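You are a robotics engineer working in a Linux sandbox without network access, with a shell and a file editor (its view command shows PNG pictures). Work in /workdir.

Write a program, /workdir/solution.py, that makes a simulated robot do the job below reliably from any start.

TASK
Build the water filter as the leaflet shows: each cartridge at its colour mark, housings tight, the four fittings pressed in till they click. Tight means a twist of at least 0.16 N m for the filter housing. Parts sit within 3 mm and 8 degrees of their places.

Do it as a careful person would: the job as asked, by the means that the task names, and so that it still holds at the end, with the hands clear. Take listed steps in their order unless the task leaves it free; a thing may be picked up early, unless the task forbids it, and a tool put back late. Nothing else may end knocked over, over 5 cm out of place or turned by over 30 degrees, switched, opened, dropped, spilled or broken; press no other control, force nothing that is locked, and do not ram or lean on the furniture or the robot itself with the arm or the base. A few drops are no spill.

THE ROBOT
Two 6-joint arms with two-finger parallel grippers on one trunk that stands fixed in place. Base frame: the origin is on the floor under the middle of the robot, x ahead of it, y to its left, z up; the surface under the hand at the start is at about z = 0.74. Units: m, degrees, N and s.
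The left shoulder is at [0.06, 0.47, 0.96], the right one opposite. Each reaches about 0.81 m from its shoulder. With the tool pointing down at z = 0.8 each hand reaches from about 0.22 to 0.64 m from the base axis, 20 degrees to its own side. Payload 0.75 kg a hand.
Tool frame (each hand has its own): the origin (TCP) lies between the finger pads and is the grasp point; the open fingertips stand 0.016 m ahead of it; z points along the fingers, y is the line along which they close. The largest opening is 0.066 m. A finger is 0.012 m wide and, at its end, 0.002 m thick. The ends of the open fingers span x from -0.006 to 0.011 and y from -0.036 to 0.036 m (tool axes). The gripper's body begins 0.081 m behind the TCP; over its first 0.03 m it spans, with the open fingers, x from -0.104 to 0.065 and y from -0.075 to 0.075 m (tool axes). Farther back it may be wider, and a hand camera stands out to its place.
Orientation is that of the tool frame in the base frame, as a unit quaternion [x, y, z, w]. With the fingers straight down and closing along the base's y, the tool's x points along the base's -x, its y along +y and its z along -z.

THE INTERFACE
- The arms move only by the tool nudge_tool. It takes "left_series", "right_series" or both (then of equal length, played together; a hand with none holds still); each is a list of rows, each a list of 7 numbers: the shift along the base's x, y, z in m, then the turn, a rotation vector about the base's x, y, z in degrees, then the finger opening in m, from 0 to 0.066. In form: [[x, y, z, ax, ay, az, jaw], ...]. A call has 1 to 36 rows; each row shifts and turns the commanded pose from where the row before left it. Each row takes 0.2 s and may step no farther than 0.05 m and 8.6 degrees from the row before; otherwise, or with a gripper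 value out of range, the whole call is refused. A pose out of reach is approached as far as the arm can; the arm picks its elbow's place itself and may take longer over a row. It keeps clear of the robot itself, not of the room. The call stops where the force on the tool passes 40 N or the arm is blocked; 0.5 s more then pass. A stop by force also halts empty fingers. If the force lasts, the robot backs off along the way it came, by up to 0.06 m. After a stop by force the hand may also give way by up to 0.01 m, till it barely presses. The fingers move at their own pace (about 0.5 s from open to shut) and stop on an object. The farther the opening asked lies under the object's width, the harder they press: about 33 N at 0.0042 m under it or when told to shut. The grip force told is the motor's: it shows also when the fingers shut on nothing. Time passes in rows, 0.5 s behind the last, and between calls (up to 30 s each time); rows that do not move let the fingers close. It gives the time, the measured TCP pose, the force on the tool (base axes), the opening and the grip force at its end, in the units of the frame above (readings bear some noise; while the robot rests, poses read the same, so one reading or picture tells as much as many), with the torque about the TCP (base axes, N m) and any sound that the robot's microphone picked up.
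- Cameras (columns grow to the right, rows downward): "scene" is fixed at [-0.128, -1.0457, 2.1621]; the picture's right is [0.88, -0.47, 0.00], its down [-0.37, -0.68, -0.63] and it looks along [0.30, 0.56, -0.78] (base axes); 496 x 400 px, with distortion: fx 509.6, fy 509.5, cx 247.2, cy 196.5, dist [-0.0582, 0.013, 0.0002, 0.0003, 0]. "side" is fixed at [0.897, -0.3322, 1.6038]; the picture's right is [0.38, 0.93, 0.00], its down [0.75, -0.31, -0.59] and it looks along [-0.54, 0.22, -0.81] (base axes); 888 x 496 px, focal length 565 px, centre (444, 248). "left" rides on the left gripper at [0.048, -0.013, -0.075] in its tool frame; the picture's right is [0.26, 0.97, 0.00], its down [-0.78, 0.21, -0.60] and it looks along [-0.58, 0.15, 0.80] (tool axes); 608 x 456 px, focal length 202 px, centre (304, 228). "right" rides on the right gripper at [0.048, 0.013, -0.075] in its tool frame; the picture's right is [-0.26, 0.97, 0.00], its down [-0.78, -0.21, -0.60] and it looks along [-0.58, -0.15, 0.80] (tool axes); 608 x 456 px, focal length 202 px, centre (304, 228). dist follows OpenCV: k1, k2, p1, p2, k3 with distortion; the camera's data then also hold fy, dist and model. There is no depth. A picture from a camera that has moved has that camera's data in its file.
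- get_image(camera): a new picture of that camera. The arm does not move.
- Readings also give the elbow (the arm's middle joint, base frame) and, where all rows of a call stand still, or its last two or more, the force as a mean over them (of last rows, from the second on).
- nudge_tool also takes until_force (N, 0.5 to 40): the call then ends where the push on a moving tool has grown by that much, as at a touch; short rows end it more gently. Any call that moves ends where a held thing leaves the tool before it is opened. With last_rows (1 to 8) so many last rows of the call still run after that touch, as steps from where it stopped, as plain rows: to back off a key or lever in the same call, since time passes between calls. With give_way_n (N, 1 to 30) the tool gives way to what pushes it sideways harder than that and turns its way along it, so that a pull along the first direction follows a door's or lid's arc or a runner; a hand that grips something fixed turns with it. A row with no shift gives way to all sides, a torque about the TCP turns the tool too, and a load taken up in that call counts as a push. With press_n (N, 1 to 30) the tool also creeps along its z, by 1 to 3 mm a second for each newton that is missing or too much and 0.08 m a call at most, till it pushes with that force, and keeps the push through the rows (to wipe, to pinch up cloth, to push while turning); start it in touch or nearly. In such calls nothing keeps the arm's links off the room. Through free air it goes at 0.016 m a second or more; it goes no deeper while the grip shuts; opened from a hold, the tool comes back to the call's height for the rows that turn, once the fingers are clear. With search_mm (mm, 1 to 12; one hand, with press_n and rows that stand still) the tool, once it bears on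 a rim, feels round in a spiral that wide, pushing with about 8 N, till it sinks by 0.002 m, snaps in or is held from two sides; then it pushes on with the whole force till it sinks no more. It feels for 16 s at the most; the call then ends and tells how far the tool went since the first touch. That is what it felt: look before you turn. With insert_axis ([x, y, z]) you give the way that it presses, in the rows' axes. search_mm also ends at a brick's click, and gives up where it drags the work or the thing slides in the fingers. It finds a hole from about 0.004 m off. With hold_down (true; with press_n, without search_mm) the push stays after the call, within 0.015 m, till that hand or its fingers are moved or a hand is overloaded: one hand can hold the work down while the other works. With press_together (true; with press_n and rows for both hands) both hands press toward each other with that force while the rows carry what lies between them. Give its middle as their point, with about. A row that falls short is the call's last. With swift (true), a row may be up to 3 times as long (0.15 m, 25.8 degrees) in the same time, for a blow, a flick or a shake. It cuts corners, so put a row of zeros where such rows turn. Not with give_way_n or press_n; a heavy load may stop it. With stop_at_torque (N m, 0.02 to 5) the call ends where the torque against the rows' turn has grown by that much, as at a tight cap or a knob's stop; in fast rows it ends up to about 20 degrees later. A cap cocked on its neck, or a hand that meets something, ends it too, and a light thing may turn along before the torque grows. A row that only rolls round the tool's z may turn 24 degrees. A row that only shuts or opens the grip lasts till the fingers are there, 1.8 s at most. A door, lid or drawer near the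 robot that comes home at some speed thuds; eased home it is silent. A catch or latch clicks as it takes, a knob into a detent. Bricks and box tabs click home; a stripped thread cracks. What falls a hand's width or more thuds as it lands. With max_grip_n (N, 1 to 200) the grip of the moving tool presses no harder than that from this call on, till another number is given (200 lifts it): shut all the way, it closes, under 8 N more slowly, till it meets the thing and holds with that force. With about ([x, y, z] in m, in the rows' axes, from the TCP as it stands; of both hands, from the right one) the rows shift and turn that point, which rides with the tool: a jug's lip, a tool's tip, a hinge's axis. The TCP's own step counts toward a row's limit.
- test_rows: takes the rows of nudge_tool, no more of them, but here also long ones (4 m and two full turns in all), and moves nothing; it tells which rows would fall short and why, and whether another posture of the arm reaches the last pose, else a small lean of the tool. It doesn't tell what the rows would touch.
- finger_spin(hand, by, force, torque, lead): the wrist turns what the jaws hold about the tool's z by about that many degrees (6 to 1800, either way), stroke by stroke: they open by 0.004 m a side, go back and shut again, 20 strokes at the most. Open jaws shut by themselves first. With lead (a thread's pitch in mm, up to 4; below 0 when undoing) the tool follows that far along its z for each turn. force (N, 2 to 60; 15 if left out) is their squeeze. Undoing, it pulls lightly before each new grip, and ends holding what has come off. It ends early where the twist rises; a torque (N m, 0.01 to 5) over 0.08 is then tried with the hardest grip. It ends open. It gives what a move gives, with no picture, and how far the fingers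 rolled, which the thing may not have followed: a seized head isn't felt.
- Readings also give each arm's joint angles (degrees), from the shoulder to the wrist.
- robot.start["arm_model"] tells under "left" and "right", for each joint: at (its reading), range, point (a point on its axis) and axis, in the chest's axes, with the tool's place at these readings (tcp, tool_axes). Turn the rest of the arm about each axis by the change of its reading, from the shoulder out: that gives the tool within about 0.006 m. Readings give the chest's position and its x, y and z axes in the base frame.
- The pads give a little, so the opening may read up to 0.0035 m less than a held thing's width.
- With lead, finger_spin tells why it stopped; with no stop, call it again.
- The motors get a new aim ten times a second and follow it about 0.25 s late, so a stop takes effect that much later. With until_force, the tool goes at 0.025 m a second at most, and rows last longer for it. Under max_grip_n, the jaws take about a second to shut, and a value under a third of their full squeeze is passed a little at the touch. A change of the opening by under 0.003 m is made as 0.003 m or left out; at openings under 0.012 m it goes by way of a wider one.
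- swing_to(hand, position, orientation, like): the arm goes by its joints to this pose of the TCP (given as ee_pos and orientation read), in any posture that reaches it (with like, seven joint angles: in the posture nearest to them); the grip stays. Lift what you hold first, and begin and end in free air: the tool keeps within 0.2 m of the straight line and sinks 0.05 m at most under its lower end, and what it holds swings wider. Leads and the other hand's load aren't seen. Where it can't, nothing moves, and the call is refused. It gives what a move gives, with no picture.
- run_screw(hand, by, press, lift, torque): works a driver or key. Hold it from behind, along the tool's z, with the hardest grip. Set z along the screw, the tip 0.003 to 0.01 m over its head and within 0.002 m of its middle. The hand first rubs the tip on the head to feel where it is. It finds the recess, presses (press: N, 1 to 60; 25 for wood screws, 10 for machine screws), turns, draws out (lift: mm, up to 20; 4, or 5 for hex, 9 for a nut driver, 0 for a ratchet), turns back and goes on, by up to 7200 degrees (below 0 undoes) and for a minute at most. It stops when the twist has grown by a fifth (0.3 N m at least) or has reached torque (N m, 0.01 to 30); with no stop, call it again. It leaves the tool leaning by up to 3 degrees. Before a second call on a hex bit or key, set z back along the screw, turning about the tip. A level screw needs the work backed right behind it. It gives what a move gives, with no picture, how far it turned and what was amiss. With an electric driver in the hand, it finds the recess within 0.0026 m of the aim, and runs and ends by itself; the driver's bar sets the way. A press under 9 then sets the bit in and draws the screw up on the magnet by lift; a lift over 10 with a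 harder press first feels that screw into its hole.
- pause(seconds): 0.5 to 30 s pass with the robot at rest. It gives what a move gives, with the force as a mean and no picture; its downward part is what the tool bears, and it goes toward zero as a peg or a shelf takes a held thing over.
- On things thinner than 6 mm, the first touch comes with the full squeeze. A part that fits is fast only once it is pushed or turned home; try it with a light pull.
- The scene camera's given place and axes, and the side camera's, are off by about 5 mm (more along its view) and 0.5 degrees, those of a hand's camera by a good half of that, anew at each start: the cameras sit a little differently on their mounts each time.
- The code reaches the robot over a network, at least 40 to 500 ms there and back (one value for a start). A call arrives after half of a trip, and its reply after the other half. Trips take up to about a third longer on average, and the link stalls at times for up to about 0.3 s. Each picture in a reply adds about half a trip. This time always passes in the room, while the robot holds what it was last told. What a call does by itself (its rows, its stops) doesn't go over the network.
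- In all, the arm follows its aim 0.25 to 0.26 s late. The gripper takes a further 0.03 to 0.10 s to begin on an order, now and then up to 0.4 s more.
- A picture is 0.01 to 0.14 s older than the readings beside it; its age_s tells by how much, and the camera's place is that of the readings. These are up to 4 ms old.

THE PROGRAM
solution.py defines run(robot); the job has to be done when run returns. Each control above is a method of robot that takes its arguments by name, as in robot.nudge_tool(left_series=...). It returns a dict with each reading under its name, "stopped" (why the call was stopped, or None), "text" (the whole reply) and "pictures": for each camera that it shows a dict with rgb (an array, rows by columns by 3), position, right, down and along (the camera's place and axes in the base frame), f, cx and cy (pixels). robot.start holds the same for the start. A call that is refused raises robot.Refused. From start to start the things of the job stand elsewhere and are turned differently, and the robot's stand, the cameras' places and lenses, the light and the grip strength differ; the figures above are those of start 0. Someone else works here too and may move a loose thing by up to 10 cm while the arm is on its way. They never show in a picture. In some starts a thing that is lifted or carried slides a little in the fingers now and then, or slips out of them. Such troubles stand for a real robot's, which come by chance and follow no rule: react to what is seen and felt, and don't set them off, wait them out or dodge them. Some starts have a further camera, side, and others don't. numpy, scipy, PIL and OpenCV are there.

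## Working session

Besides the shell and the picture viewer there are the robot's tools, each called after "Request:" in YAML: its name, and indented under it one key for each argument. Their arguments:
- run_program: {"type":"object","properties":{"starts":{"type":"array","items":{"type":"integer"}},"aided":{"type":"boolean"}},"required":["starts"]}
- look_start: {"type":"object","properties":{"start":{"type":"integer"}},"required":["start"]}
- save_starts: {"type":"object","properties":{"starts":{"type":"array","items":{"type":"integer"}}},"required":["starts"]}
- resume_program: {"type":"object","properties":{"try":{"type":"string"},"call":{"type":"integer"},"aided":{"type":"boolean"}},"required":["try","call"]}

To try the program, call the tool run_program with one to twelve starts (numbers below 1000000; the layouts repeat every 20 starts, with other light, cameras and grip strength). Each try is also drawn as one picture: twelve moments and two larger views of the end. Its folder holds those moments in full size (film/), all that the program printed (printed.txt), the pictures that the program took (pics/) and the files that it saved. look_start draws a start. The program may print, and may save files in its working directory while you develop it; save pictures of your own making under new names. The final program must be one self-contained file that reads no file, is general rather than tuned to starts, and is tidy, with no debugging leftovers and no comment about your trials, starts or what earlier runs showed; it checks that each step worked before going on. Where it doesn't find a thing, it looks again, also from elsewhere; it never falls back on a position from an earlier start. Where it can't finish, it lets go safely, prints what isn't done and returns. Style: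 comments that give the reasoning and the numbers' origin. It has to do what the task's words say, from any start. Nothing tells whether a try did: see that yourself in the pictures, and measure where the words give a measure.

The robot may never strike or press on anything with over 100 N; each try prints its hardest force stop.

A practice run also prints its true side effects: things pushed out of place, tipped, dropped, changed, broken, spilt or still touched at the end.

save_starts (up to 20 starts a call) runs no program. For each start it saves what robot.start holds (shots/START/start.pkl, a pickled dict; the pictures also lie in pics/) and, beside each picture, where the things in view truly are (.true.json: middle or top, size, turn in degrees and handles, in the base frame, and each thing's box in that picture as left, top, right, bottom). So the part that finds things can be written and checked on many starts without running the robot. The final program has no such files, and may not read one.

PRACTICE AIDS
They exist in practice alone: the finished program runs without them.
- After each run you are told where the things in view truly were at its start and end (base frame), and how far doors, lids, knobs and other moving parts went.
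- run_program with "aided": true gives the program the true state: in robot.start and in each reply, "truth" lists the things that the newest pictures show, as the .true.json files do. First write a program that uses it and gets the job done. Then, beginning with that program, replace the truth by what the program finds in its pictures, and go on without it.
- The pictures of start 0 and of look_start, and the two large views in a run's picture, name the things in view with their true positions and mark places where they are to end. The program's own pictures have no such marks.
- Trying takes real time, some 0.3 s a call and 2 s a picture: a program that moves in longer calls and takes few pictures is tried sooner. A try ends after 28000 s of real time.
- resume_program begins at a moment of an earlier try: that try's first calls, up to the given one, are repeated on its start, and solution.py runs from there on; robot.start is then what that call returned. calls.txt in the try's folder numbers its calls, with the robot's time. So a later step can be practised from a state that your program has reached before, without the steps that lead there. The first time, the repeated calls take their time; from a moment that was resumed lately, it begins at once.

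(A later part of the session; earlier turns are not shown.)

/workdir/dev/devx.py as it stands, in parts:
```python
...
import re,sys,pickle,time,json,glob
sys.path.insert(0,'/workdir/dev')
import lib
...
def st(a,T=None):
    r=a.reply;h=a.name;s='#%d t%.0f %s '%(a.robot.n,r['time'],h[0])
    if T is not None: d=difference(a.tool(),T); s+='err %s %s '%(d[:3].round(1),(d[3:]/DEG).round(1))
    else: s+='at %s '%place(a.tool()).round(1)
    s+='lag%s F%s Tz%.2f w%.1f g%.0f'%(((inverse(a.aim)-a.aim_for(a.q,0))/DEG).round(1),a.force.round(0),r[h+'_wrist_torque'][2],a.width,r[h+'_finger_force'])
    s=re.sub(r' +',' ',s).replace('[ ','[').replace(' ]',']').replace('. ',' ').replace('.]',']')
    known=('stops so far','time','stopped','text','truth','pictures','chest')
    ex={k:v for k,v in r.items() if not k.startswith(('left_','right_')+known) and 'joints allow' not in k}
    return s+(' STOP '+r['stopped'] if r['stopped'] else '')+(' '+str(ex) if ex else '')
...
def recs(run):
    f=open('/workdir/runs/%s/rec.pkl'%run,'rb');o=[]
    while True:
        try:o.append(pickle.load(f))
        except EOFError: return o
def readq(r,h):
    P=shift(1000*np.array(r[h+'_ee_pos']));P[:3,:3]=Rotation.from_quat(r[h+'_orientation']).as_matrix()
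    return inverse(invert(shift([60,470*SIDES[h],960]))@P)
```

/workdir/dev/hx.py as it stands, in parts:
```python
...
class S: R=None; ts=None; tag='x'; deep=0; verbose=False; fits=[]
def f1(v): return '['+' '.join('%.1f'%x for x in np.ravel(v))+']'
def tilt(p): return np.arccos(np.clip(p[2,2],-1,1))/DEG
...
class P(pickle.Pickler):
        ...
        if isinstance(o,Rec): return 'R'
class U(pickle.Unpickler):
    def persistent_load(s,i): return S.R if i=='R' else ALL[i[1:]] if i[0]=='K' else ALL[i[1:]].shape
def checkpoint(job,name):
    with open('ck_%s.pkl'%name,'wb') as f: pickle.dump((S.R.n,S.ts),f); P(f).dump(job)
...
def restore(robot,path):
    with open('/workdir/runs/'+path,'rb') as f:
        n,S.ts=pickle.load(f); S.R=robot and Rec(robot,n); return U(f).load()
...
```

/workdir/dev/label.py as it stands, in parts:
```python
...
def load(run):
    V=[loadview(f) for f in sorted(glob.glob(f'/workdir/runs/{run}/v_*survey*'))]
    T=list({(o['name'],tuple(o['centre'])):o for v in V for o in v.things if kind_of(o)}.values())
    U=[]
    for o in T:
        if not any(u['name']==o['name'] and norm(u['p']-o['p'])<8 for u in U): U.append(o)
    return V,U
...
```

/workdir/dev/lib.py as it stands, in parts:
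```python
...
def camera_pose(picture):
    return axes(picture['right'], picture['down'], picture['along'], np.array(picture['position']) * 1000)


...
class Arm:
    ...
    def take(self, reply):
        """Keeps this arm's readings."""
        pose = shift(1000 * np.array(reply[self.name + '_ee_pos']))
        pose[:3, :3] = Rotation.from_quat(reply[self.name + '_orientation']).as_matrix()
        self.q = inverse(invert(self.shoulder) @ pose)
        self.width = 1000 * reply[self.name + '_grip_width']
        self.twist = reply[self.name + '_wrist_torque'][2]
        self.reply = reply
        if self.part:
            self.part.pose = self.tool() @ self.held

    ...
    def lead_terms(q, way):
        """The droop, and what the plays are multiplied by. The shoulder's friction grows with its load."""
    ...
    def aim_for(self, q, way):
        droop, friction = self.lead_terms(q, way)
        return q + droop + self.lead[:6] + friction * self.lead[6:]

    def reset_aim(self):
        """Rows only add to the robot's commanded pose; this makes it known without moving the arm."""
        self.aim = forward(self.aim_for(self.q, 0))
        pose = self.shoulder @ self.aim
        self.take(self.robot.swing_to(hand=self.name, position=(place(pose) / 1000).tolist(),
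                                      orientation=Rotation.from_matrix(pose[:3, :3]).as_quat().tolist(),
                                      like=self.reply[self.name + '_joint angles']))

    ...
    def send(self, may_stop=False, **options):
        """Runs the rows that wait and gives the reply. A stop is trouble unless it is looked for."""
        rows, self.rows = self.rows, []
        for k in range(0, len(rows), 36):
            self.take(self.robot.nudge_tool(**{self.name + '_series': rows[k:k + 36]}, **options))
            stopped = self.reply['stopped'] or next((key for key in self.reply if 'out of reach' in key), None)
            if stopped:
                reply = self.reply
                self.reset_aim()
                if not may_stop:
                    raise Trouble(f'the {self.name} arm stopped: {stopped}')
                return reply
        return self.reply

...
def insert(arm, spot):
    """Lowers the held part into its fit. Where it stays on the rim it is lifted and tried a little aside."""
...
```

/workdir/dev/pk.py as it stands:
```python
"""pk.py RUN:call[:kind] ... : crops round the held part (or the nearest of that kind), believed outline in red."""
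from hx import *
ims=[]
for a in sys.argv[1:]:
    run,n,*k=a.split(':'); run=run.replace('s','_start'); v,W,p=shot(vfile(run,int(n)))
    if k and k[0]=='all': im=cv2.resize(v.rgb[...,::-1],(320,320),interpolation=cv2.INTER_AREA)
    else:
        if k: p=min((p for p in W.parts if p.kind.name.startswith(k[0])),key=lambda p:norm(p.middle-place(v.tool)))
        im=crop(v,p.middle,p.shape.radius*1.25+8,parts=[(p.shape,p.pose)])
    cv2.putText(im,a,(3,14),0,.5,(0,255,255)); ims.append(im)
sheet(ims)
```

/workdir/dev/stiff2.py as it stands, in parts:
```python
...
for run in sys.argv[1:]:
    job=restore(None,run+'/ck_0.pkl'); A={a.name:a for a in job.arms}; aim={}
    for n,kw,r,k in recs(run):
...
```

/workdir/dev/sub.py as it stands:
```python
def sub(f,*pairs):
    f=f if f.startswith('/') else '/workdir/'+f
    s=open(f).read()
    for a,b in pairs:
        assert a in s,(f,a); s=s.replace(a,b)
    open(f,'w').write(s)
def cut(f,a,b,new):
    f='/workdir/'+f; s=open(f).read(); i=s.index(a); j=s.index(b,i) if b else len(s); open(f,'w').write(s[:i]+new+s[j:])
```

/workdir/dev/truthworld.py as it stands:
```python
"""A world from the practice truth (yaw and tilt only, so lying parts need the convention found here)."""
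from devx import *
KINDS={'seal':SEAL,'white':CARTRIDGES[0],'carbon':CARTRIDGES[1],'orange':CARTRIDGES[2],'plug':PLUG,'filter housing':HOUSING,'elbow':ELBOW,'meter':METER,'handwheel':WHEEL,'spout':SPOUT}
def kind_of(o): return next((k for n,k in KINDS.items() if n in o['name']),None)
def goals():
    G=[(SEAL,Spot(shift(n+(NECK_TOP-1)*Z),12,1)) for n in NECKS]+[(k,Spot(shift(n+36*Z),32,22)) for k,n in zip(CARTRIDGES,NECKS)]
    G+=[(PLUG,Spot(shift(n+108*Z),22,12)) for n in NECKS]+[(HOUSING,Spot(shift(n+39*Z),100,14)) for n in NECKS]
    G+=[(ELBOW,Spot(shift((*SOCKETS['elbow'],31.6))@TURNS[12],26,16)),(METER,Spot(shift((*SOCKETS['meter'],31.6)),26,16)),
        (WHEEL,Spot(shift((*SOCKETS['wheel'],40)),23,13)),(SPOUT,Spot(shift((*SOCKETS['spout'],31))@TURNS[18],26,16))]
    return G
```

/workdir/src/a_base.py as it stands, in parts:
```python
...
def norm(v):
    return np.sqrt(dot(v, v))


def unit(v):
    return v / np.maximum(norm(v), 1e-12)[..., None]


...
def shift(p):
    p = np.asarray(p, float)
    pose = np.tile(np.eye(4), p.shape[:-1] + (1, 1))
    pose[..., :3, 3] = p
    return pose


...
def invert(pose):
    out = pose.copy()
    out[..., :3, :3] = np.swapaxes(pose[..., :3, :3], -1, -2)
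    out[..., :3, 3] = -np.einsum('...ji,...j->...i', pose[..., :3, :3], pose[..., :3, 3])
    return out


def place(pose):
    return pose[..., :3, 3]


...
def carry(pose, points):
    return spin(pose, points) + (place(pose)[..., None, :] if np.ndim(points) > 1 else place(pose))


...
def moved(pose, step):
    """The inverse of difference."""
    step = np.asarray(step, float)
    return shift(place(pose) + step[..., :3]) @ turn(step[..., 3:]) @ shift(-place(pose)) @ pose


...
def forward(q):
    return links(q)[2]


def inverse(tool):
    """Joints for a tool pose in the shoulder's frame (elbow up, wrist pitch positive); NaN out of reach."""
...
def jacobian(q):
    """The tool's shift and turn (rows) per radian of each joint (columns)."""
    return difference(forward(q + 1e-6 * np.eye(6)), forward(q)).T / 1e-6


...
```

```bash
cd /workdir && for k in 20 29 31; do echo "== $k"; awk '/STEP sea/{p=1} /DONE sea|TROUBLE/{if(p)print; if(p)exit} p' runs/030_start$k/log.txt | grep -v 'LOW\|route' | cut -d' ' -f1,3- | cut -c1-130; done
```

```text
== 20
#40 STEP sea0 [-0.1 -88.3 14.2] tilt 0 wall 387
#42   confirm True 0.87 moved [0.5 0.1 0.1] T-B[-0.0 -0.3 -0.3] t0/0
#44   hold w3.2 lean 30 T-B[-0.0 -0.1 0.7] t2/0
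#46   inhand 0.76/0.79 at [0.2 -89.8 37.5] moved [0.5 -0.8 1.4] T-B[0.4 0.3 -0.5] t5/3 w3.2
#48   inhand 0.65/0.65 at [190.4 26.8 71.6] moved [-0.4 0.2 -0.4] T-B[0.1 -0.2 0.4] t2/1 w3.2
#50   inhand 0.60/0.61 at [193.0 28.4 65.9] moved [-0.7 -0.2 -0.9] T-B[0.4 -1.0 0.2] t14/15 w3.2
#51   push 0 err [-0.1 0.2 0.3 0.0 0.1 0.1] T-B[0.8 -0.2 1.2] t13/14 Fz-1.3 tip 12.0
#52   push 0 err [0.5 0.3 -2.4 0.0 0.1 -0.0] T-B[1.1 -0.4 0.9] t13/14 Fz-2.4 tip 9.3
#53   push 1.5 err [0.9 0.2 3.1 0.1 -0.1 -0.0] T-B[0.4 -0.2 0.5] t3/0 Fz2.5 tip 2.2
#55   inhand 0.61/0.62 at [193.7 28.8 66.7] moved [0.2 -0.1 0.1] T-B[0.9 -0.4 0.4] t13/13 w3.2
#56   push 0 err [-0.4 0.3 -1.0 0.1 -0.0 0.2] T-B[0.0 -0.2 0.5] t14/14 Fz1.2 tip 10.8
#57   push 0 err [0.3 1.0 -2.4 0.1 -0.1 0.1] T-B[1.2 0.0 0.9] t14/14 Fz-2.1 tip 9.3
#58   push 1.5 err [0.8 0.1 3.1 0.2 -0.3 -0.1] T-B[0.3 0.0 0.5] t3/0 Fz2.2 tip 2.1
#59   let go
#60   check q0.33 [0.0 -0.0 0.9 -7.6 7.1 135.1] T-B[0.7 -0.4 -0.3] t0/8 slip [-0.3 -0.3 -0.1]
#60 DONE sea0 in 74
== 29
#40 STEP sea2 [-0.1 87.9 14.1] tilt 0 wall 280
#42   confirm True 0.77 moved [1.4 -0.7 0.2] T-B[-0.8 0.4 -0.3] t0/1
#44   hold w3.2 lean 45 T-B[-1.9 -0.5 1.7] t4/1
#46   inhand 0.69/0.70 at [0.9 87.0 37.7] moved [-0.1 -0.5 1.2] T-B[-1.4 0.3 0.3] t3/3 w3.2
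#48   inhand 0.62/0.65 at [187.6 -58.8 67.2] moved [-1.0 0.4 -1.5] T-B[-1.3 1.5 1.8] t1/2 w3.2
#50   inhand 0.63/0.66 at [187.3 -64.7 67.7] moved [-0.3 -0.0 -0.0] T-B[-1.3 0.3 1.5] t19/18 w3.2
#51   push 0 err [0.6 0.9 1.6 0.1 -0.1 0.1] T-B[-1.7 0.8 1.4] t19/18 Fz2.9 tip 17.5
#52   push 0 err [-1.8 -2.4 -3.1 0.1 0.3 -0.5] T-B[-1.3 0.6 1.2] t19/18 Fz-3.2 tip 12.7
#53   push 1.5 err [-2.3 -4.5 4.0 -0.4 -0.2 -0.2] T-B[-1.6 1.5 2.5] t3/0 Fz0.3 tip 5.1
#55   inhand 0.62/0.65 at [186.2 -65.1 67.8] moved [-0.1 -0.3 0.4] T-B[-1.3 0.8 1.4] t19/18 w3.2
#56   push 0 err [-0.4 0.3 0.1 -0.2 0.1 0.0] T-B[-1.8 0.6 1.8] t19/18 Fz1.2 tip 15.9
#57   push 0 err [-1.2 -1.4 -2.9 0.0 0.1 -0.3] T-B[-1.2 0.7 0.9] t19/18 Fz-4.2 tip 12.9
#58   push 1.5 err [-1.7 -2.8 3.6 -0.4 -0.3 -0.1] T-B[-1.4 1.9 1.9] t3/1 Fz1.5 tip 4.6
#60   inhand 0.64/0.66 at [187.3 -65.4 69.7] moved [0.1 -0.1 0.4] T-B[-1.4 1.1 1.5] t19/18 w3.2
#61   push 0 err [-0.2 0.9 1.5 -0.2 -0.1 -0.0] T-B[-1.2 1.3 1.4] t19/18 Fz0.9 tip 17.0
#62   push 0 err [-1.4 -1.0 -2.6 -0.2 0.1 -0.3] T-B[-2.1 0.6 1.5] t18/18 Fz-3.5 tip 12.9
#63   push 1.5 err [-1.8 -2.7 3.8 -0.3 -0.1 0.1] T-B[-1.5 2.0 1.8] t3/0 Fz1.2 tip 4.4
#64   let go
#65   TAMP q0.72 [-0.5 -0.3 16.0 27.4 5.5 -155.0] T-B[-1.0 0.7 0.8] t24/20
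#68   tamped T-B[-0.0 -0.3 -0.2] t24/20
#73   hunted seal q0.65 [187.2 -61.0 51.2] T-B[0.2 -0.4 -0.2] t24/20
#73 TROUBLE the seal does not sit right
== 31
#40 STEP sea0 [-0.1 -88.1 14.2] tilt 0 wall 377
#42   confirm True 0.69 moved [1.4 -0.9 0.2] T-B[-0.9 0.6 -0.4] t0/0
#44   hold w3.7 lean 45 T-B[-1.7 -0.3 0.6] t2/0
#46   inhand 0.53/0.58 at [-0.6 -89.2 37.4] moved [-0.8 -0.3 1.4] T-B[-1.0 0.6 -0.4] t2/2 w3.7
#49   inhand 0.50/0.58 at [189.2 26.9 68.5] moved [-0.5 -0.7 -1.1] T-B[-0.8 -1.4 1.5] t1/1 w3.5
#51   inhand 0.48/0.57 at [192.1 25.3 67.4] moved [-0.4 0.0 -0.7] T-B[-0.6 -2.0 1.8] t18/19 w3.5
#53   push 0 err [1.1 0.7 1.7 0.0 0.0 -0.1] T-B[0.2 -1.8 2.3] t18/18 Fz1.8 tip 16.1
#54   push 0 err [1.4 -2.1 -3.6 -0.1 -0.0 -0.2] T-B[0.5 -1.7 2.6] t17/18 Fz-3.1 tip 10.8
#55   push 1.5 err [4.3 -2.4 3.7 0.3 -0.2 -0.1] T-B[-0.3 -1.4 3.0] t2/0 Fz2.3 tip 3.4
#57   inhand 0.48/0.57 at [191.6 23.8 67.6] moved [0.2 -0.3 0.8] T-B[-0.1 -1.5 1.6] t17/17 w3.5
#59   push 0 err [-0.7 0.9 -2.7 -0.1 0.3 0.4] T-B[0.0 -2.2 1.8] t18/18 Fz2.7 tip 11.1
#60   push 0 err [1.5 -2.3 -4.2 0.1 0.1 -0.5] T-B[0.4 -1.4 1.2] t17/18 Fz-4.2 tip 9.7
#61   push 1.5 err [3.7 -2.0 4.1 0.3 0.2 -0.1] T-B[-0.6 -0.8 1.7] t1/0 Fz2.9 tip 3.1
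#63   inhand 0.48/0.58 at [192.3 25.4 67.9] moved [0.1 0.0 -0.1] T-B[0.2 -2.1 1.3] t17/18 w3.5
#65   push 0 err [-1.6 -0.2 -3.4 -0.3 0.6 0.2] T-B[-0.2 -2.1 1.6] t18/18 Fz1.1 tip 10.6
#66   push 0 err [1.6 -3.7 -2.4 -0.3 0.3 -0.4] T-B[0.3 -2.0 1.5] t18/18 Fz-3.6 tip 11.7
#67   push 1.5 err [4.2 -3.4 3.8 0.3 -0.3 -0.8] T-B[-0.3 -1.1 2.8] t2/0 Fz0.4 tip 3.1
#68   let go
#69   TAMP q0.72 [1.6 -0.2 16.0 9.1 18.7 -51.1] T-B[-0.2 -1.9 0.9] t26/20
#72   tamped T-B[-0.2 -1.9 0.9] t27/20
#78   hunted seal q0.65 [190.8 25.0 51.4] T-B[0.6 -0.5 0.6] t27/28
#78 TROUBLE the seal does not sit right
```

```bash
cd /workdir && cat > /tmp/t.py <<'EOF'
import sys;sys.path.insert(0,'/workdir/dev')
from hx import *
for run,ns in (('030_start20',(50,51,52,53,56,57,58)),('030_start29',(51,52,53,56,57,58)),('030_start31',(53,54,55,59,60,61))):
    job=restore(None,run+'/ck_0.pkl'); R=recs(run); aims={a.name:a.aim for a in job.arms}; n0=pickle.load(open('runs/'+run+'/ck_0.pkl','rb'))[0]; prev={}
    for name,kw,r,n in R:
        if name=='nudge_tool':
            h=[k for k in kw if 'series' in k][0].split('_')[0]; a=[a for a in job.arms if a.name==h][0]; q=readq(r,h)
            if n>n0:
                A=[]
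                for row in kw[h+'_series']: aims[h]=moved(aims[h],np.array(row[:6])*np.repeat([1000,DEG],3)); A.append(inverse(aims[h]))
                if n in ns: print(run[4:],n,len(A),'dq',((q-prev[h])/DEG).round(2),'aim-q',((A[-1]-a.aim_for(q,0))/DEG).round(2),'daim',((A[-1]-A[0])/DEG).round(2))
            prev[h]=q
    print('play',(a.lead_terms(q,1)[1]*a.lead[6:]/DEG).round(2),'q',(q/DEG).round())
EOF
python3 /tmp/t.py
```

```text
Traceback (most recent call last):
  File "/tmp/t.py", line 4, in <module>
    job=restore(None,run+'/ck_0.pkl'); R=recs(run); aims={a.name:a.aim for a in job.arms}; n0=pickle.load(open('runs/'+run+'/ck_0.pkl','rb'))[0]; prev={}
  File "/workdir/dev/hx.py", line 99, in restore
    n,S.ts=pickle.load(f); S.R=robot and Rec(robot,n); return U(f).load()
                                                              ~~~~~~~~~^^
AttributeError: Can't get attribute 'Refused' on <module '__main__' from '/tmp/t.py'>
```

```bash
cd /workdir && python3 - <<'EOF'
import sys;sys.path.insert(0,'/workdir/dev')
from sub import *
sub('dev/hx.py',("class U(pickle.Unpickler):\n","class U(pickle.Unpickler):\n    def find_class(s,m,n): return (S.R.Refused if S.R else KeyboardInterrupt) if 'Refused' in n else super().find_class(m,n)\n"))
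EOF
python3 /tmp/t.py
```

```text
start20 51 7 dq [ 0.02 -0.54  2.95 -0.15 -2.56 -1.79] aim-q [ 0.01 -1.03  0.99 -0.16 -0.44 -0.39] daim [ 0.01 -0.77  3.47 -0.2  -2.87 -1.88]
start20 52 9 dq [ 0.18 -2.6   5.73  0.11 -2.67 -1.53] aim-q [ 0.27 -1.36  1.13  0.03 -0.28 -0.4 ] daim [ 0.43 -3.16  6.41  0.14 -2.83 -1.64]
start20 53 22 dq [  1.71 -13.33  26.19  -1.56 -23.17 -12.77] aim-q [ 0.29 -0.3   0.77 -0.33 -0.36 -0.38] daim [  1.75 -12.98  26.45  -1.61 -23.46 -12.93]
start20 56 6 dq [-0.11  1.81 -1.21  0.29  0.06 -0.31] aim-q [-0.25  0.62 -0.31  0.08  0.08 -0.12] daim [-0.15  1.68 -1.16  0.27  0.17 -0.13]
start20 57 9 dq [ 0.24 -3.    6.3   0.03 -2.94 -1.72] aim-q [ 0.18 -1.23  0.89 -0.03 -0.01 -0.19] daim [ 0.41 -3.43  6.73  0.01 -2.84 -1.61]
start20 58 23 dq [  1.64 -13.94  27.34  -1.75 -23.61 -12.98] aim-q [ 0.27 -0.13  0.39 -0.39  0.04 -0.21] daim [  1.68 -13.39  27.14  -1.85 -23.47 -12.94]
play [0.25 0.3  0.43 0.11 0.1  0.29] q [ -0. -30. 115.   0.  80.   0.]
start29 51 6 dq [-0.1   1.78 -1.66  0.36  0.58 -0.  ] aim-q [-0.37  1.02 -0.77 -0.11  0.08  0.34] daim [-0.15  2.04 -1.97  0.15  0.59  0.35]
start29 52 6 dq [ 0.29 -0.83  2.36  0.19 -1.48 -0.59] aim-q [ 0.46 -1.12  0.57  0.42  0.16 -0.66] daim [ 0.46 -1.15  2.56  0.51 -1.24 -0.98]
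start29 53 21 dq [  3.94  -7.87  14.48  -8.65 -15.86  -8.54] aim-q [ 0.7  -0.3   0.77 -0.27 -0.13 -0.05] daim [  4.34  -7.55  14.65  -8.68 -16.    -8.36]
start29 56 6 dq [-0.03  2.09 -2.11 -0.04  0.56  0.13] aim-q [-0.34  1.12 -1.17  0.01  0.34  0.56] daim [-0.38  2.47 -2.8  -0.02  0.83  0.46]
start29 57 6 dq [ 0.37 -1.    2.63  0.87 -1.45 -0.97] aim-q [ 0.41 -0.99  0.22  0.03  0.29 -0.18] daim [ 0.48 -1.15  2.43  0.79 -1.07 -0.85]
start29 58 21 dq [  3.98  -8.32  15.37  -8.46 -16.15  -8.84] aim-q [ 0.59 -0.11  0.21 -0.82  0.19  0.44] daim [  4.28  -7.8   14.99  -9.05 -15.98  -8.18]
play [0.3  0.69 0.43 0.12 0.08 0.26] q [-40.  39.  77. -22.  13.  24.]
start31 53 6 dq [-0.02  1.48 -1.2   0.34 -0.16 -0.29] aim-q [-0.32  0.54  0.35  0.55 -0.27 -0.96] daim [-0.32  1.28 -0.48  0.76 -0.35 -1.  ]
start31 54 6 dq [ 0.34 -0.64  2.27  0.97 -1.27 -1.46] aim-q [ 0.44 -1.08  0.39  0.06  0.11  0.05] daim [ 0.52 -0.95  2.27  0.89 -1.08 -1.16]
start31 55 20 dq [  4.17  -4.76   8.26 -13.92 -13.23  -0.84] aim-q [ 0.72 -0.56  1.28 -0.44 -0.55  0.5 ] daim [  4.64  -4.77   8.96 -14.2  -13.82  -0.16]
start31 59 6 dq [-0.07  1.95 -1.13  0.63  0.07 -0.86] aim-q [-0.32 -0.07  1.14  0.43 -0.76 -0.64] daim [-0.36  1.16  0.02  0.92 -0.62 -1.25]
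start31 60 6 dq [ 0.32 -1.4   3.25  1.3  -2.18 -1.37] aim-q [ 0.45 -0.95 -0.11 -0.4   0.51  0.27] daim [ 0.53 -1.56  2.74  0.74 -1.6  -0.85]
start31 61 21 dq [  4.22  -4.94   8.12 -14.63 -12.46  -0.27] aim-q [ 0.69 -0.58  1.44 -0.3  -0.88  0.07] daim [  4.65  -4.98   9.   -14.78 -13.39  -0.03]
play [0.27 0.73 0.4  0.12 0.1  0.26] q [40. 57. 43. -1. 37. -1.]
```

```bash
cd /workdir && cat > dev/leadfit.py <<'EOF'
from hx import *
rows=[]
for run in sorted(glob.glob('/workdir/runs/%s_start*'%sys.argv[1])):
    R=recs(run.split('/')[-1]); aims={}; prev={}
    for name,kw,r,n in R:
        if name=='swing_to':
            h=kw['hand']; P=shift(1000*np.array(kw['position'])); P[:3,:3]=Rotation.from_quat(kw['orientation']).as_matrix(); aims[h]=invert(shift([60,470*SIDES[h],960]))@P; prev[h]=readq(r,h)
        if name=='nudge_tool':
            h=[k for k in kw if 'series' in k][0].split('_')[0]; q=readq(r,h); A=[inverse(aims[h])]
            for row in kw[h+'_series']: aims[h]=moved(aims[h],np.array(row[:6])*np.repeat([1000,DEG],3)); A.append(inverse(aims[h]))
            A=np.array(A)
            if not r['stopped'] and len(A)>4 and len(A)<37 and np.abs(A[-1]-A[-3]).max()<1e-4:
                d=np.diff(A,axis=0); way=np.zeros(6); run_=np.zeros(6); 
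                for j in range(6):
                    k=np.nonzero(np.abs(d[:,j])>0.01*DEG)[0]
                    if len(k):
                        way[j]=np.sign(d[k[-1],j]); i=k[-1]
                        while i>=0 and d[i,j]*way[j]>-0.01*DEG: run_[j]+=abs(d[i,j]); i-=1
                last=np.nonzero(np.abs(d).max(1)>1e-4)[0]
                if len(last): rows.append((int(run.split('start')[1]),h=='left',n,q,A[-1],way,run_,q-prev[h],d[last[-1]],r[h+'_finger_force'],r[h+'_grip_width']))
            prev[h]=q
pickle.dump(rows,open('/tmp/lead.pkl','wb')); print(len(rows))
EOF
cd dev; python3 leadfit.py 030; cat > /tmp/t.py <<'EOF'
import sys;sys.path.insert(0,'/workdir/dev')
from hx import *
rows=pickle.load(open('/tmp/lead.pkl','rb')); O=[]
for st,left,n,q,A,way,run,dq,v,f,w in rows:
    droop,fr=Arm.lead_terms(q,way); res=q-(A-droop-fr*PLAY); e=jacobian(q)@res
    rad=unit(place(forward(q))*[1,1,0]); 
    O.append((st,left,way[1],way[2],abs(dq[1])/DEG,run[1]/DEG,abs(v[1])/DEG,e[2],e[:3]@rad,e[:3]@np.cross(Z,rad),way[0],abs(dq[0])/DEG,norm(place(forward(q))[:2]),f))
O=np.array(O)
for w in (1,-1):
  for lo,hi in ((0,.3),(.3,.8),(.8,1.5),(1.5,3),(3,8),(8,200)):
    s=O[(O[:,2]==w)&(O[:,4]>lo)&(O[:,4]<=hi)&(O[:,12]>450)]
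    if len(s): print('j1 way',w,'dq',lo,hi,len(s),'z',np.percentile(s[:,7],[10,25,50,75,90]).round(1),'rad',np.percentile(s[:,8],[25,50,75]).round(1))
for st in np.unique(O[:,0]):
  print(int(st),end=' ')
  for l in (0,1):
    for w in (1,-1):
        s=O[(O[:,0]==st)&(O[:,1]==l)&(O[:,2]==w)&(O[:,4]>1.5)&(O[:,12]>450)]; print('%5.1f(%2d)'%(np.median(s[:,7]) if len(s) else np.nan,len(s)),end=' ')
  print()
for lo,hi in ((0,.1),(.1,.3),(.3,.8),(.8,1.5),(1.5,3),(3,8),(8,200)):
    s=O[(O[:,10]!=0)&(O[:,11]>lo)&(O[:,11]<=hi)&(O[:,12]>450)]; print('j0',lo,hi,len(s),np.percentile(s[:,9]*s[:,10],[10,25,50,75,90]).round(1))
EOF
python3 /tmp/t.py
```

```text
1951
j1 way 1 dq 0 0.3 216 z [-3.9 -1.5  0.6 11.1 23.6] rad [-0.5  0.6  3.1]
j1 way 1 dq 0.3 0.8 139 z [-3.3 -1.8 -0.3  7.5 13.5] rad [-0.6  0.1  2.1]
j1 way 1 dq 0.8 1.5 125 z [-3.6 -1.9 -1.   0.8  3.1] rad [-0.7 -0.1  0.7]
j1 way 1 dq 1.5 3 76 z [-2.6 -1.9 -0.8  0.4 10.9] rad [-0.6 -0.1  0.7]
j1 way 1 dq 3 8 152 z [-3.2 -1.9 -1.2 -0.4  0.5] rad [-1.  -0.2  0.4]
j1 way 1 dq 8 200 247 z [-3.4 -1.8 -0.9 -0.2  0.6] rad [-0.8 -0.2  0.3]
j1 way -1 dq 0 0.3 187 z [-5.6 -4.1 -1.6  0.4 10.9] rad [-1.  -0.3  0.8]
j1 way -1 dq 0.3 0.8 64 z [-5.  -4.  -0.9  1.5 13.4] rad [-0.9 -0.3  0.8]
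j1 way -1 dq 0.8 1.5 50 z [-5.2 -3.6 -2.1 -0.5  1.1] rad [-0.9 -0.1  0.3]
j1 way -1 dq 1.5 3 99 z [-3.7 -3.  -2.  -0.7  3. ] rad [-0.6 -0.1  0.6]
j1 way -1 dq 3 8 164 z [-4.7 -3.2 -2.2 -0.6  3.9] rad [-0.9 -0.3  0.6]
j1 way -1 dq 8 200 86 z [-4.1 -2.4 -0.2  4.6  6.2] rad [-0.3  0.9  1.7]
20  -0.9(30)  -2.3(16)  -1.3( 4)  -0.7( 3) 
21  -0.4(15)  -2.2( 8)  -0.8(27)  -0.6(27) 
22  -0.8(22)  -1.7(18)  -0.6(15)  -0.9(15) 
25  -0.4( 5)  -0.9( 4)  -0.4(16)  -1.1(12) 
26  -1.2(29)  -2.3(12)  -0.7(25)  -1.6(25) 
27  -0.9(21)  -1.9(16)  -0.1(23)  -0.5(20) 
29  -2.9( 4)  -1.9( 1)  -1.9(52)  -2.1(43) 
31  -1.4(32)  -3.3(22)  -1.5(20)  -4.1(11) 
32  -0.7(24)  -1.6(22)  -0.2( 7)  -0.8( 6) 
35  -0.6(14)  -1.6( 9)  -1.0( 8)  -1.5( 4) 
36  -0.8(19)  -3.0(13)  -0.8(19)  -2.2(18) 
38  -1.4( 4)  -1.5( 1)  -1.2(40)  -2.8(23) 
j0 0 0.1 598 [-2.1 -1.   0.1  2.5  3.3]
j0 0.1 0.3 190 [-2.7 -1.1 -0.2  0.7  1.5]
j0 0.3 0.8 115 [-1.9 -1.2 -0.6 -0.1  0.6]
j0 0.8 1.5 70 [-1.2 -0.8 -0.4  0.1  0.6]
j0 1.5 3 94 [-1.6 -0.9 -0.4 -0.1  0.6]
j0 3 8 202 [-3.5 -1.3 -0.4  0.1  0.5]
j0 8 200 307 [-1.  -0.6  0.   0.7  2. ]
```

```bash
cd /workdir && cat > dev/sealin.py <<'EOF'
from hx import *
for run in sorted(glob.glob('/workdir/runs/%s_start*'%sys.argv[1])):
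    groups=[]; last=None
    for f in sorted(glob.glob(run+'/v_*_sea*')):
        tag,pose,tool,rgb,T,fingers,parts,held,*_=pickle.load(open(f,'rb'))
        if held is None: last=None; continue
        B=parts[held][1]; m=carry(B,4*Z)
        c=[o for o in T if 'seal' in o['name']]
        if not c: continue
        o=min(c,key=lambda o:norm(o['p']-m)); p=o['p']+[.45,-.45,0]
        if norm(p-m)>9: continue
        it=invert(tool)
        if last is None: groups.append([])
        groups[-1].append((int(f.split('/v_')[1][:4]),180-tilt(tool),carry(it,p),carry(it,m),m,norm(fingers[0][0]-fingers[0][len(FINGER)]))); last=1
    for g in groups:
        if g[0][4][0]<50: print(run[-2:],g[0][0],'lean %2.0f'%g[0][1],'plan',f1(g[0][3]),'true',*[f1(x[2]) for x in g[:4]],'last belief',f1(g[-1][3]))
EOF
python3 dev/sealin.py 030 | sort -k4 -n
```

```text
21 51 lean 15 plan [3.1 -25.7 15.8] true [2.6 -26.1 15.1] [2.4 -26.1 13.8] [2.4 -25.7 14.2] [2.6 -25.7 14.3] last belief [2.8 -25.5 14.9]
21 76 lean 15 plan [2.9 -25.7 16.4] true [1.6 -26.3 16.3] [2.7 -26.1 15.9] [2.7 -26.1 15.5] [2.6 -26.4 15.2] last belief [2.8 -25.4 15.8]
22 82 lean 15 plan [2.7 -26.1 16.8] true [2.8 -26.1 15.7] [2.7 -25.5 15.2] [2.7 -26.5 15.4] [2.7 -25.7 16.2] last belief [2.2 -25.4 16.1]
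25 46 lean 15 plan [2.2 -25.1 16.1] true [2.6 -25.6 15.7] [3.2 -25.7 14.5] [2.6 -26.2 14.3] [2.5 -26.4 15.0] last belief [1.8 -25.6 16.9]
27 269 lean 15 plan [1.9 -26.0 15.4] true [2.4 -25.7 15.0] [2.5 -26.4 14.2] [2.6 -26.6 14.1] [2.9 -26.5 14.8] last belief [2.6 -25.7 15.8]
32 98 lean 16 plan [1.9 25.8 16.1] true [2.2 25.4 15.2] [3.4 25.9 14.5] [3.6 26.1 14.6] last belief [2.6 25.9 16.7]
20 46 lean 30 plan [0.3 25.6 17.0] true [0.0 26.3 15.8] [0.2 25.9 15.0] [-0.6 26.0 14.5] [-0.2 26.4 14.6] last belief [-0.0 25.6 15.8]
27 241 lean 30 plan [0.5 -26.1 16.8] true [0.2 -25.7 16.2] [-2.6 -26.8 16.5] [-2.3 -26.0 15.2] [-3.0 -25.3 16.0] last belief [-3.7 -25.0 16.5]
27 294 lean 30 plan [0.9 25.4 16.3] true [0.5 24.7 15.9] [2.0 26.0 15.4] [1.3 26.1 15.1] [0.8 25.9 15.5] last belief [0.2 26.5 16.4]
32 118 lean 30 plan [0.6 -26.2 18.2] true [-1.1 -25.3 16.6] [-0.9 -25.5 16.7] [-0.4 -26.4 16.9] [-1.8 -25.5 18.5] last belief [-2.3 -26.0 18.7]
32 46 lean 30 plan [0.6 25.4 17.2] true [0.1 25.4 16.8] [0.3 26.1 15.7] [0.6 26.4 14.9] [1.6 26.2 13.8] last belief [1.5 26.5 15.6]
36 298 lean 30 plan [1.3 24.9 16.7] true [0.1 25.1 14.8] [-0.5 25.8 14.1] [-1.0 25.9 14.6] [1.9 25.5 15.2] last belief [0.4 26.3 15.5]
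38 92 lean 30 plan [0.9 25.0 16.7] true [1.1 25.7 15.3] [1.5 25.8 14.8] [1.5 25.5 15.3] [2.2 25.4 14.6] last belief [0.7 26.0 16.2]
21 153 lean 31 plan [0.9 -25.1 18.0] true [1.1 -26.9 17.0] [1.0 -26.6 16.2] [2.0 -26.6 15.7] [1.5 -26.4 15.0] last belief [1.2 -25.8 15.8]
22 108 lean 31 plan [0.7 25.8 16.9] true [0.9 25.2 16.3] [0.7 26.1 15.8] [1.8 25.9 15.6] [1.3 26.5 14.9] last belief [0.6 25.8 16.3]
22 53 lean 31 plan [1.2 25.3 16.0] true [1.4 25.7 15.0] [1.3 26.4 14.7] [1.7 26.2 14.6] [1.9 26.1 14.3] last belief [1.4 26.3 15.7]
32 68 lean 31 plan [0.3 -25.3 16.8] true [0.4 -25.8 15.2] [1.1 -24.9 16.8] [1.6 -25.2 16.2] [1.1 -25.5 17.2] last belief [0.1 -26.0 17.3]
29 46 lean 45 plan [-1.3 26.2 15.6] true [-1.4 26.0 13.5] [-0.6 26.1 13.5] [-0.4 26.5 13.6] [-0.3 26.0 13.4] last belief [-0.6 27.1 15.1]
31 46 lean 45 plan [-1.6 25.6 15.7] true [-2.2 25.3 13.8] [-1.2 26.1 12.7] [-1.0 25.8 12.3] [-0.5 26.1 12.4] last belief [-0.9 25.9 14.7]
38 46 lean 45 plan [-1.9 25.2 17.0] true [-2.2 26.2 14.6] [-0.9 25.8 13.7] [-0.8 26.0 14.0] [-0.5 26.2 13.1] last belief [-1.2 26.2 15.5]
```

```bash
cd /workdir && for k in 20 25 21 22 32 27 38 29 31; do echo "== $k"; awk '/STEP/{p=/sea/} p' runs/030_start$k/log.txt | awk '/push 1.5/{printf "%s%s/t%s ", "",$NF,$(NF-3)} /TAMP/{printf "TAMP(%s) ",$NF} /tamped/{printf "->%s ",$NF} /DONE|TROUBLE|FAILED/{print $3,$4} /hold/{printf "[L%s] ",$6}' ; done; python3 dev/pk.py 030s29:50 030s29:60 030s29:65:seal 030s31:51 030s31:63 030s31:69:seal 030s20:50 030s20:60:seal
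```

```text
== 20
[L30] 2.2/tt3/0 2.1/tt3/0 DONE sea0
== 25
[L15] 3.0/tt5/1 2.5/tt3/0 2.6/tt4/0 TAMP(t8/6) ->t0/6 DONE sea1
== 21
[L15] 2.4/tt2/0 2.3/tt5/0 2.1/tt4/0 DONE sea0
[L15] 2.5/tt2/0 2.6/tt3/0 2.6/tt3/0 TAMP(t10/9) ->t10/9 TROUBLE the
[L29] TROUBLE the
[L29] TROUBLE the
[L29] TROUBLE the
TROUBLE no
TROUBLE no
FAILED sea1
[L30] 3.0/tt2/0 3.1/tt2/0 2.7/tt2/0 DONE sea2
== 22
[L31] 3.0/tt1/0 2.9/tt1/0 2.9/tt1/0 DONE sea0
[L15] 2.4/tt2/0 2.3/tt2/1 2.4/tt2/0 DONE sea1
[L31] 3.8/tt1/0 2.8/tt1/0 2.0/tt1/0 TAMP(t0/0) ->t0/0 DONE sea2
== 32
[L30] 2.2/tt3/0 TROUBLE out
[L31] 2.3/tt3/0 2.3/tt2/0 2.4/tt2/0 DONE sea0
[L15] 1.8/tt2/1 DONE sea1
[L30] 2.3/tt5/0 2.2/tt5/0 DONE sea2
== 27
[L30] [L30] 2.9/tt7/0 2.7/tt6/0 3.1/tt5/0 DONE sea0
[L15] 2.4/tt2/0 2.2/tt2/1 TAMP(t0/3) ->t0/3 DONE sea1
[L30] 3.3/tt1/0 3.4/tt2/0 == 38
[L46] 3.7/tt2/0 3.9/tt3/0 8.1/tt3/0 TAMP(t28/25) ->t30/25 TROUBLE the
[L37] [L37] [L31] 2.8/tt3/0 2.6/tt3/0 2.8/tt3/0 DONE sea1
== 29
[L45] 5.1/tt3/0 4.6/tt3/1 4.4/tt3/0 TAMP(t24/20) ->t24/20 TROUBLE the
[L53] 2.5/tt2/0 2.7/tt4/0 2.3/tt4/0 TAMP(t27/26) ->t29/26 TROUBLE the
[L48] 2.2/tt1/0 3.2/tt1/0 3.0/tt1/0 TAMP(t20/20) ->t22/20 TROUBLE the
[L54] 2.8/tt1/0 6.1/tt2/0 5.6/tt3/0 TAMP(t24/23) ->t26/23 TROUBLE the
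[L59] 3.4/tt1/0 4.3/tt2/0 3.7/tt3/0 TAMP(t21/20) ->t22/20 TROUBLE the
FAILED sea2
== 31
[L45] 3.4/tt2/0 3.1/tt1/0 3.1/tt2/0 TAMP(t26/20) ->t27/20 TROUBLE the
[L57] 4.1/tt2/0 2.6/tt2/0 4.7/tt2/0 TAMP(t24/23) ->t25/23 TROUBLE the
[L56] 2.1/tt1/0 TAMP(t16/17) ->t16/17 TROUBLE the
[L55] 4.1/tt4/1 3.8/tt1/1 3.8/tt1/0 TAMP(t37/0) ->t36/0 DONE sea0
```

View /tmp/p.png

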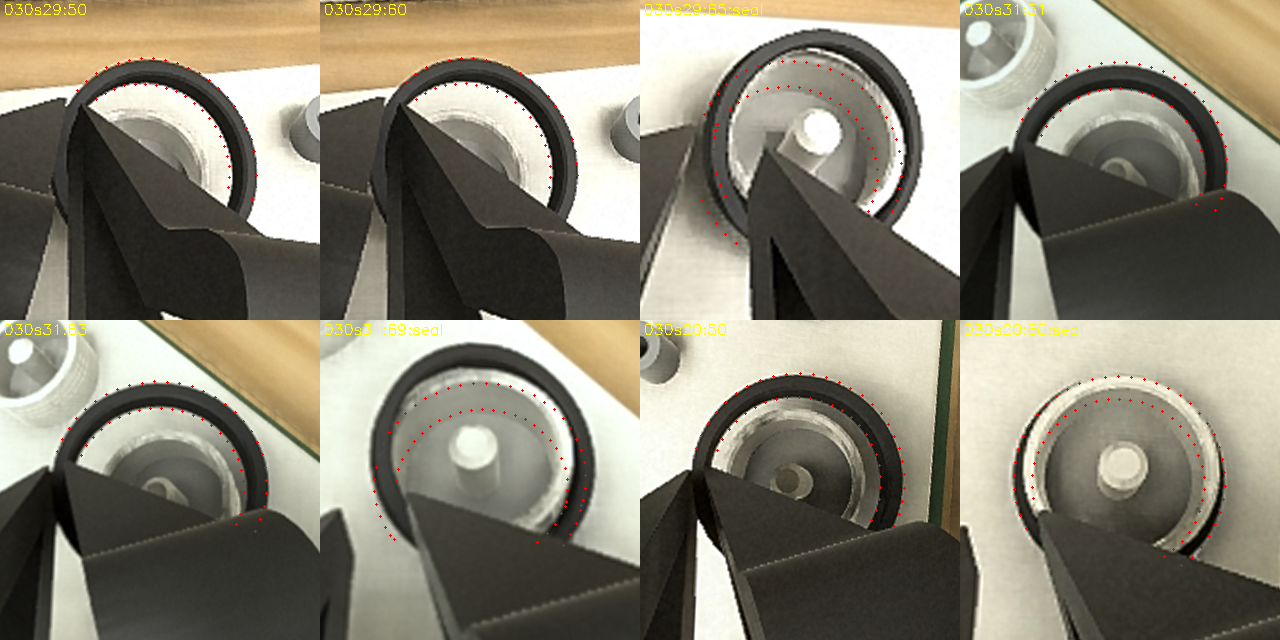

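```bash
cd /workdir && f(){ grep -v 'LOW\|CHECKP' runs/030_start$1/log.txt | awk -v a=$2 -v b=$3 '{n=substr($1,2)+0} n>=a && n<=b' | cut -d' ' -f1,3- | cut -c1-${4:-135}; }; f 21 93 125; echo; f 21 190 240; echo ==36; f 36 40 108
```

```text
#93   push 1.5 err [-0.1 -2.2 3.3 -0.0 -0.5 -0.3] T-B[0.3 -0.7 0.4] t3/0 Fz3.1 tip 2.6
#94   let go
#95   TAMP q0.51 [-0.7 -0.4 14.1 6.8 7.2 -86.0] T-B[0.6 0.0 1.6] t10/9
#99   tamped T-B[0.6 0.0 0.6] t10/9
#104   hunted seal q0.54 [189.3 114.6 49.3] T-B[0.2 -0.0 0.7] t10/9
#104 TROUBLE the seal does not sit right
#104  recover
#106 STEP sea1 [189.3 114.6 49.3] tilt 9 wall 1026
#106  route seal 6.9 left row 5  
#109   confirm True 0.63 moved [-0.4 -0.4 -0.1] T-B[0.5 0.4 0.9] t10/9
#112   hold w6.9 lean 29 T-B[0.7 1.6 0.9] t10/9
#112 TROUBLE the seal slipped out of the fingers
#112  recover
#114   let go
#115 STEP sea1 [188.7 112.9 49.3] tilt 9 wall 1111
#119   hunted seal q0.78 [189.1 114.2 49.2] T-B[0.4 0.3 0.8] t10/10
#119  route seal 6.1 left row 5  
#121   confirm True 0.62 moved [-0.2 -0.2 -0.1] T-B[0.6 0.5 0.9] t10/10
#123   hold w6.6 lean 29 T-B[0.9 1.5 0.9] t10/10
#123 TROUBLE the seal slipped out of the fingers
#123  recover
#125   let go

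#191   push 1.5 err [0.3 -0.0 -1.9 0.1 0.0 0.1] T-B[-0.2 -1.0 -0.1] t1/0 Fz2.5 
#192   inhand 0.59/0.59 at [141.5 -133.5 44.3] moved [-0.1 -0.0 0.2] T-B[-0.1 -0.9 -0.4] t1/0 w28.1
#193   push 5 err [-0.1 0.2 1.6 0.2 0.1 -0.2] T-B[0.0 0.1 -0.7] t0/0 Fz10.9 
#194   sent r {'may_stop': True}  {'heard': 'snap'}
#194   push 12 err [-0.1 -0.1 0.5 0.1 -0.0 -0.1] T-B[0.0 0.4 -0.6] t0/0 Fz15.8 
#195   push 6.0 err [-0.1 0.1 0.4 0.1 0.1 -0.1] T-B[0.0 0.2 -0.5] t0/0 Fz10.4 
#196   let go
#196 DONE han15 in 39
#196 STEP spo14 [190.3 -338.9 70.8] tilt 4 wall 1738
#196  route spout 1.9 right row 535  
#198   confirm True 0.48 moved [0.0 0.0 0.0] T-B[0.1 -1.5 0.2] t4/4 y-90/-89
#201   hold w15.2 lean 45 T-B[0.1 -1.5 0.2] t4/4 y-90/-89
#201 TROUBLE the spout slipped out of the fingers
#201  recover
#205   inhand 0.28/0.41 at [204.8 -133.8 59.4] moved [0.0 -0.1 0.0] T-B[-1.7 -3.3 -1.5] t2/0 y-18/-25 w6.3
#210   push 1.5 err [1.8 1.9 10.4 0.9 -0.7 -0.2] T-B[-0.5 -1.4 -2.5] t2/1 y-19/-26 Fz9.1 
#212   inhand 0.27/0.47 at [203.6 -134.4 50.4] moved [0.0 -0.0 0.0] T-B[-0.5 -1.7 -1.5] t4/0 y-18/-25 w5.9
#214   push 1.5 err [1.7 2.2 10.1 0.7 -0.7 -0.2] T-B[-0.6 -0.2 -2.2] t6/1 y-19/-26 Fz9.2 
#219   push 1.5 err [1.6 3.3 10.0 1.0 -0.6 -0.3] T-B[0.4 -0.1 -3.0] t9/1 y-19/-26 Fz9.7 
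#221   push 1.5 err [1.6 2.7 9.5 0.9 -0.7 -0.1] T-B[0.7 2.1 -2.6] t13/1 y-19/-25 Fz9.0 
#226   push 1.5 err [-2.8 -2.3 -7.0 -0.7 0.7 0.3] T-B[0.9 2.0 -2.8] t16/1 y-19/-25 Fz2.6 
#227   inhand 0.29/0.27 at [198.9 -136.8 33.1] moved [-0.0 0.0 0.0] T-B[1.0 1.9 -2.9] t16/1 y-19/-25 w5.9
#229   inhand 0.23/0.31 at [203.7 -136.1 45.5] moved [0.0 -0.0 0.0] T-B[0.6 2.0 -2.4] t15/0 y-19/-25 w5.9
#233   push 1.5 err [-1.2 -0.9 -5.2 -0.3 0.3 0.2] T-B[0.5 2.2 -2.8] t15/0 y-19/-25 Fz2.1 
#234   inhand 0.23/0.29 at [203.9 -136.5 34.9] moved [-0.0 0.0 0.0] T-B[0.5 2.2 -2.8] t15/0 y-19/-25 w5.9
#235   push 1 err [1.7 -1.0 1.8 0.0 -0.1 -0.3] T-B[1.3 1.6 -2.7] t15/0 y-19/-26 Fz5.2 
#236   let go
#236 STEP spo14 [230.6 -146.9 106.0] tilt 0 wall 2027
==36
#40 stock ora1.24 plu1.29 plu1.22 plu0.89 hou0.93 hou0.95 hou0.80 bla0.95 sea0.92 sea0.90 sea0.80 whi1.22 han1.11 elb1.18 met0.82 spo0.
#40 STEP elb12 [4.2 -288.1 11.3] tilt 84 wall 413
#40  route elbow 12.9 right row 209 [([129, 72, 33], 0)] 
#42   confirm True 0.95 moved [0.3 0.6 -0.8] T-B[0.9 -0.9 -2.5] t90/87 y11/-96
#45   hold w32.1 lean 27 T-B[1.0 0.4 -1.5] t89/87 y-77/-96
#47   inhand 0.76/0.78 at [25.1 -280.5 36.6] moved [0.1 1.0 0.2] T-B[0.5 -0.2 -2.0] t89/87 y-62/-95 w32.1
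#47  route elbow 8.0 right row 161 [([129, 72, 33], 0)] 
#49   inhand 0.39/0.43 at [129.8 73.4 59.1] moved [0.7 0.7 -1.0] T-B[-0.3 -0.4 -0.7] t2/1 y-141/126 w32.1
#54   push 1.5 err [-0.2 -0.6 -1.4 0.0 0.2 0.1] T-B[0.4 0.5 -0.7] t1/0 y-141/125 Fz3.7 
#55   inhand 0.29/0.16 at [128.7 71.4 38.9] moved [-0.2 0.1 -0.2] T-B[0.6 0.4 -0.5] t1/1 y-141/125 w32.1
#56   push 1 err [-0.6 -0.5 0.1 -0.1 0.1 0.3] T-B[0.9 0.5 0.5] t1/0 y-141/126 Fz4.1 
#57   let go
#57  route elbow 1.8 left row 23  
#60   confirm True 0.42 moved [0.0 -0.7 -1.6] T-B[-0.8 0.7 2.1] t2/0 y-139/131
#62   hold w18.1 lean 16 T-B[-1.1 -0.6 2.1] t2/0 y-139/131
#64   inhand 0.29/0.35 at [122.2 73.5 40.9] moved [0.1 -0.4 0.7] T-B[-0.7 0.1 1.4] t3/2 y-137/132 w18.1
#64  route elbow 0.6 left row 23  
#66   hold w14.5 lean 16 T-B[0.2 -0.9 -0.7] t2/2 y-99/172
#66   inhand 0.18/0.52 at [130.8 69.5 59.8] moved [-1.2 1.5 -2.1] T-B[0.2 -0.9 -0.7] t2/2 y-99/172 w14.5
#70   push 1.5 err [0.7 -0.7 -0.7 -0.0 0.1 -0.0] T-B[-0.2 -0.6 -0.4] t0/0 y-91/180 Fz1.9 
#71   inhand 0.46/0.48 at [129.9 71.4 40.0] moved [-0.1 0.3 0.2] T-B[-0.0 -0.9 -0.6] t0/0 y-91/179 w14.5
#72   push 5 err [1.0 0.5 0.8 0.2 -0.1 -0.2] T-B[0.5 -0.9 -0.9] t1/0 y-91/180 Fz12.5 
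#73   push 12 err [0.9 0.7 0.9 0.1 -0.2 0.0] T-B[0.5 -1.0 -1.0] t1/0 y-90/180 Fz14.0 
#74   push 18 err [1.0 0.8 0.8 -0.1 -0.2 -0.0] T-B[0.4 -1.1 -0.9] t1/0 y-90/180 Fz23.0 
#75   push 24 err [1.2 0.8 0.8 0.1 -0.1 0.1] T-B[0.3 -1.1 -0.9] t0/0 y-90/-180 Fz24.5 
#76   push 30 err [1.2 1.0 0.6 0.0 -0.2 0.1] T-B[0.2 -1.3 -0.7] t0/0 y-90/-180 Fz30.2 
#77   push 36 err [1.3 0.9 -0.4 -0.1 -0.1 -0.0] T-B[0.1 -1.2 0.3] t0/0 y-90/180 Fz34.1 
#78   let go
#78 TROUBLE the elbow did not click
#78  recover
#80 STEP elb12 [121.0 71.8 52.1] tilt 0 wall 728
#80  route elbow 1.8 left row 23  
#82   confirm True 0.46 moved [1.1 0.8 0.3] T-B[0.4 -1.1 -0.4] t0/2 y-90/179
#84   hold w14.5 lean 16 T-B[0.4 -0.9 0.6] t1/2 y-90/179
#86   inhand 0.55/0.55 at [130.3 73.5 58.4] moved [0.6 -0.0 0.7] T-B[-0.4 -1.3 0.0] t1/2 y-90/179 w14.5
#86  route elbow 0.6 left row 23  
#89   push 1.5 err [1.4 2.2 -1.8 0.1 0.0 0.3] T-B[0.1 -1.4 -0.3] t1/0 y-89/-180 Fz1.5 
#90   inhand 0.47/0.50 at [130.7 74.0 38.7] moved [-0.1 -0.1 -0.0] T-B[0.2 -1.4 -0.2] t1/0 y-89/-180 w14.5
#91   push 5 err [0.6 5.2 0.6 0.5 0.1 -0.1] T-B[-0.1 -0.6 -0.7] t0/1 y-89/180 Fz10.0 
#92   push 12 err [1.3 4.6 0.4 0.5 0.4 0.5] T-B[0.2 -0.9 0.4] t0/1 y-89/-180 Fz17.3 
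#93   push 18 err [1.5 4.6 0.3 0.3 0.2 0.4] T-B[0.0 -0.8 0.5] t0/0 y-89/-180 Fz20.7 
#94   push 24 err [1.6 4.9 -1.4 0.3 0.2 0.6] T-B[-0.1 -1.1 2.2] t1/0 y-89/-180 Fz25.4 
#95   push 30 err [1.4 5.0 -1.7 0.3 0.5 0.4] T-B[0.2 -1.2 2.5] t0/1 y-89/-180 Fz22.7 
#96   push 36 err [1.6 5.1 -1.8 0.0 0.5 0.8] T-B[-0.0 -1.2 1.6] t0/0 y-89/-179 Fz26.9 
#97   let go
#97 TROUBLE the elbow did not click
#97  recover
#99   let go
#100 STEP elb12 [121.0 71.8 52.1] tilt 0 wall 865
#100  route elbow 1.8 left row 23  
#102   confirm True 0.52 moved [1.6 5.0 -0.3] T-B[-0.1 -1.2 0.2] t0/2 y-89/-178
#105   hold w14.5 lean 15 T-B[0.9 -1.3 1.2] t3/2 y-86/-178
#107   inhand 0.49/0.52 at [132.3 79.8 59.5] moved [0.8 -0.3 1.2] T-B[-0.8 -1.1 -0.1] t3/3 y-86/-177 w14.5
#107  route elbow 0.6 left row 23  
```

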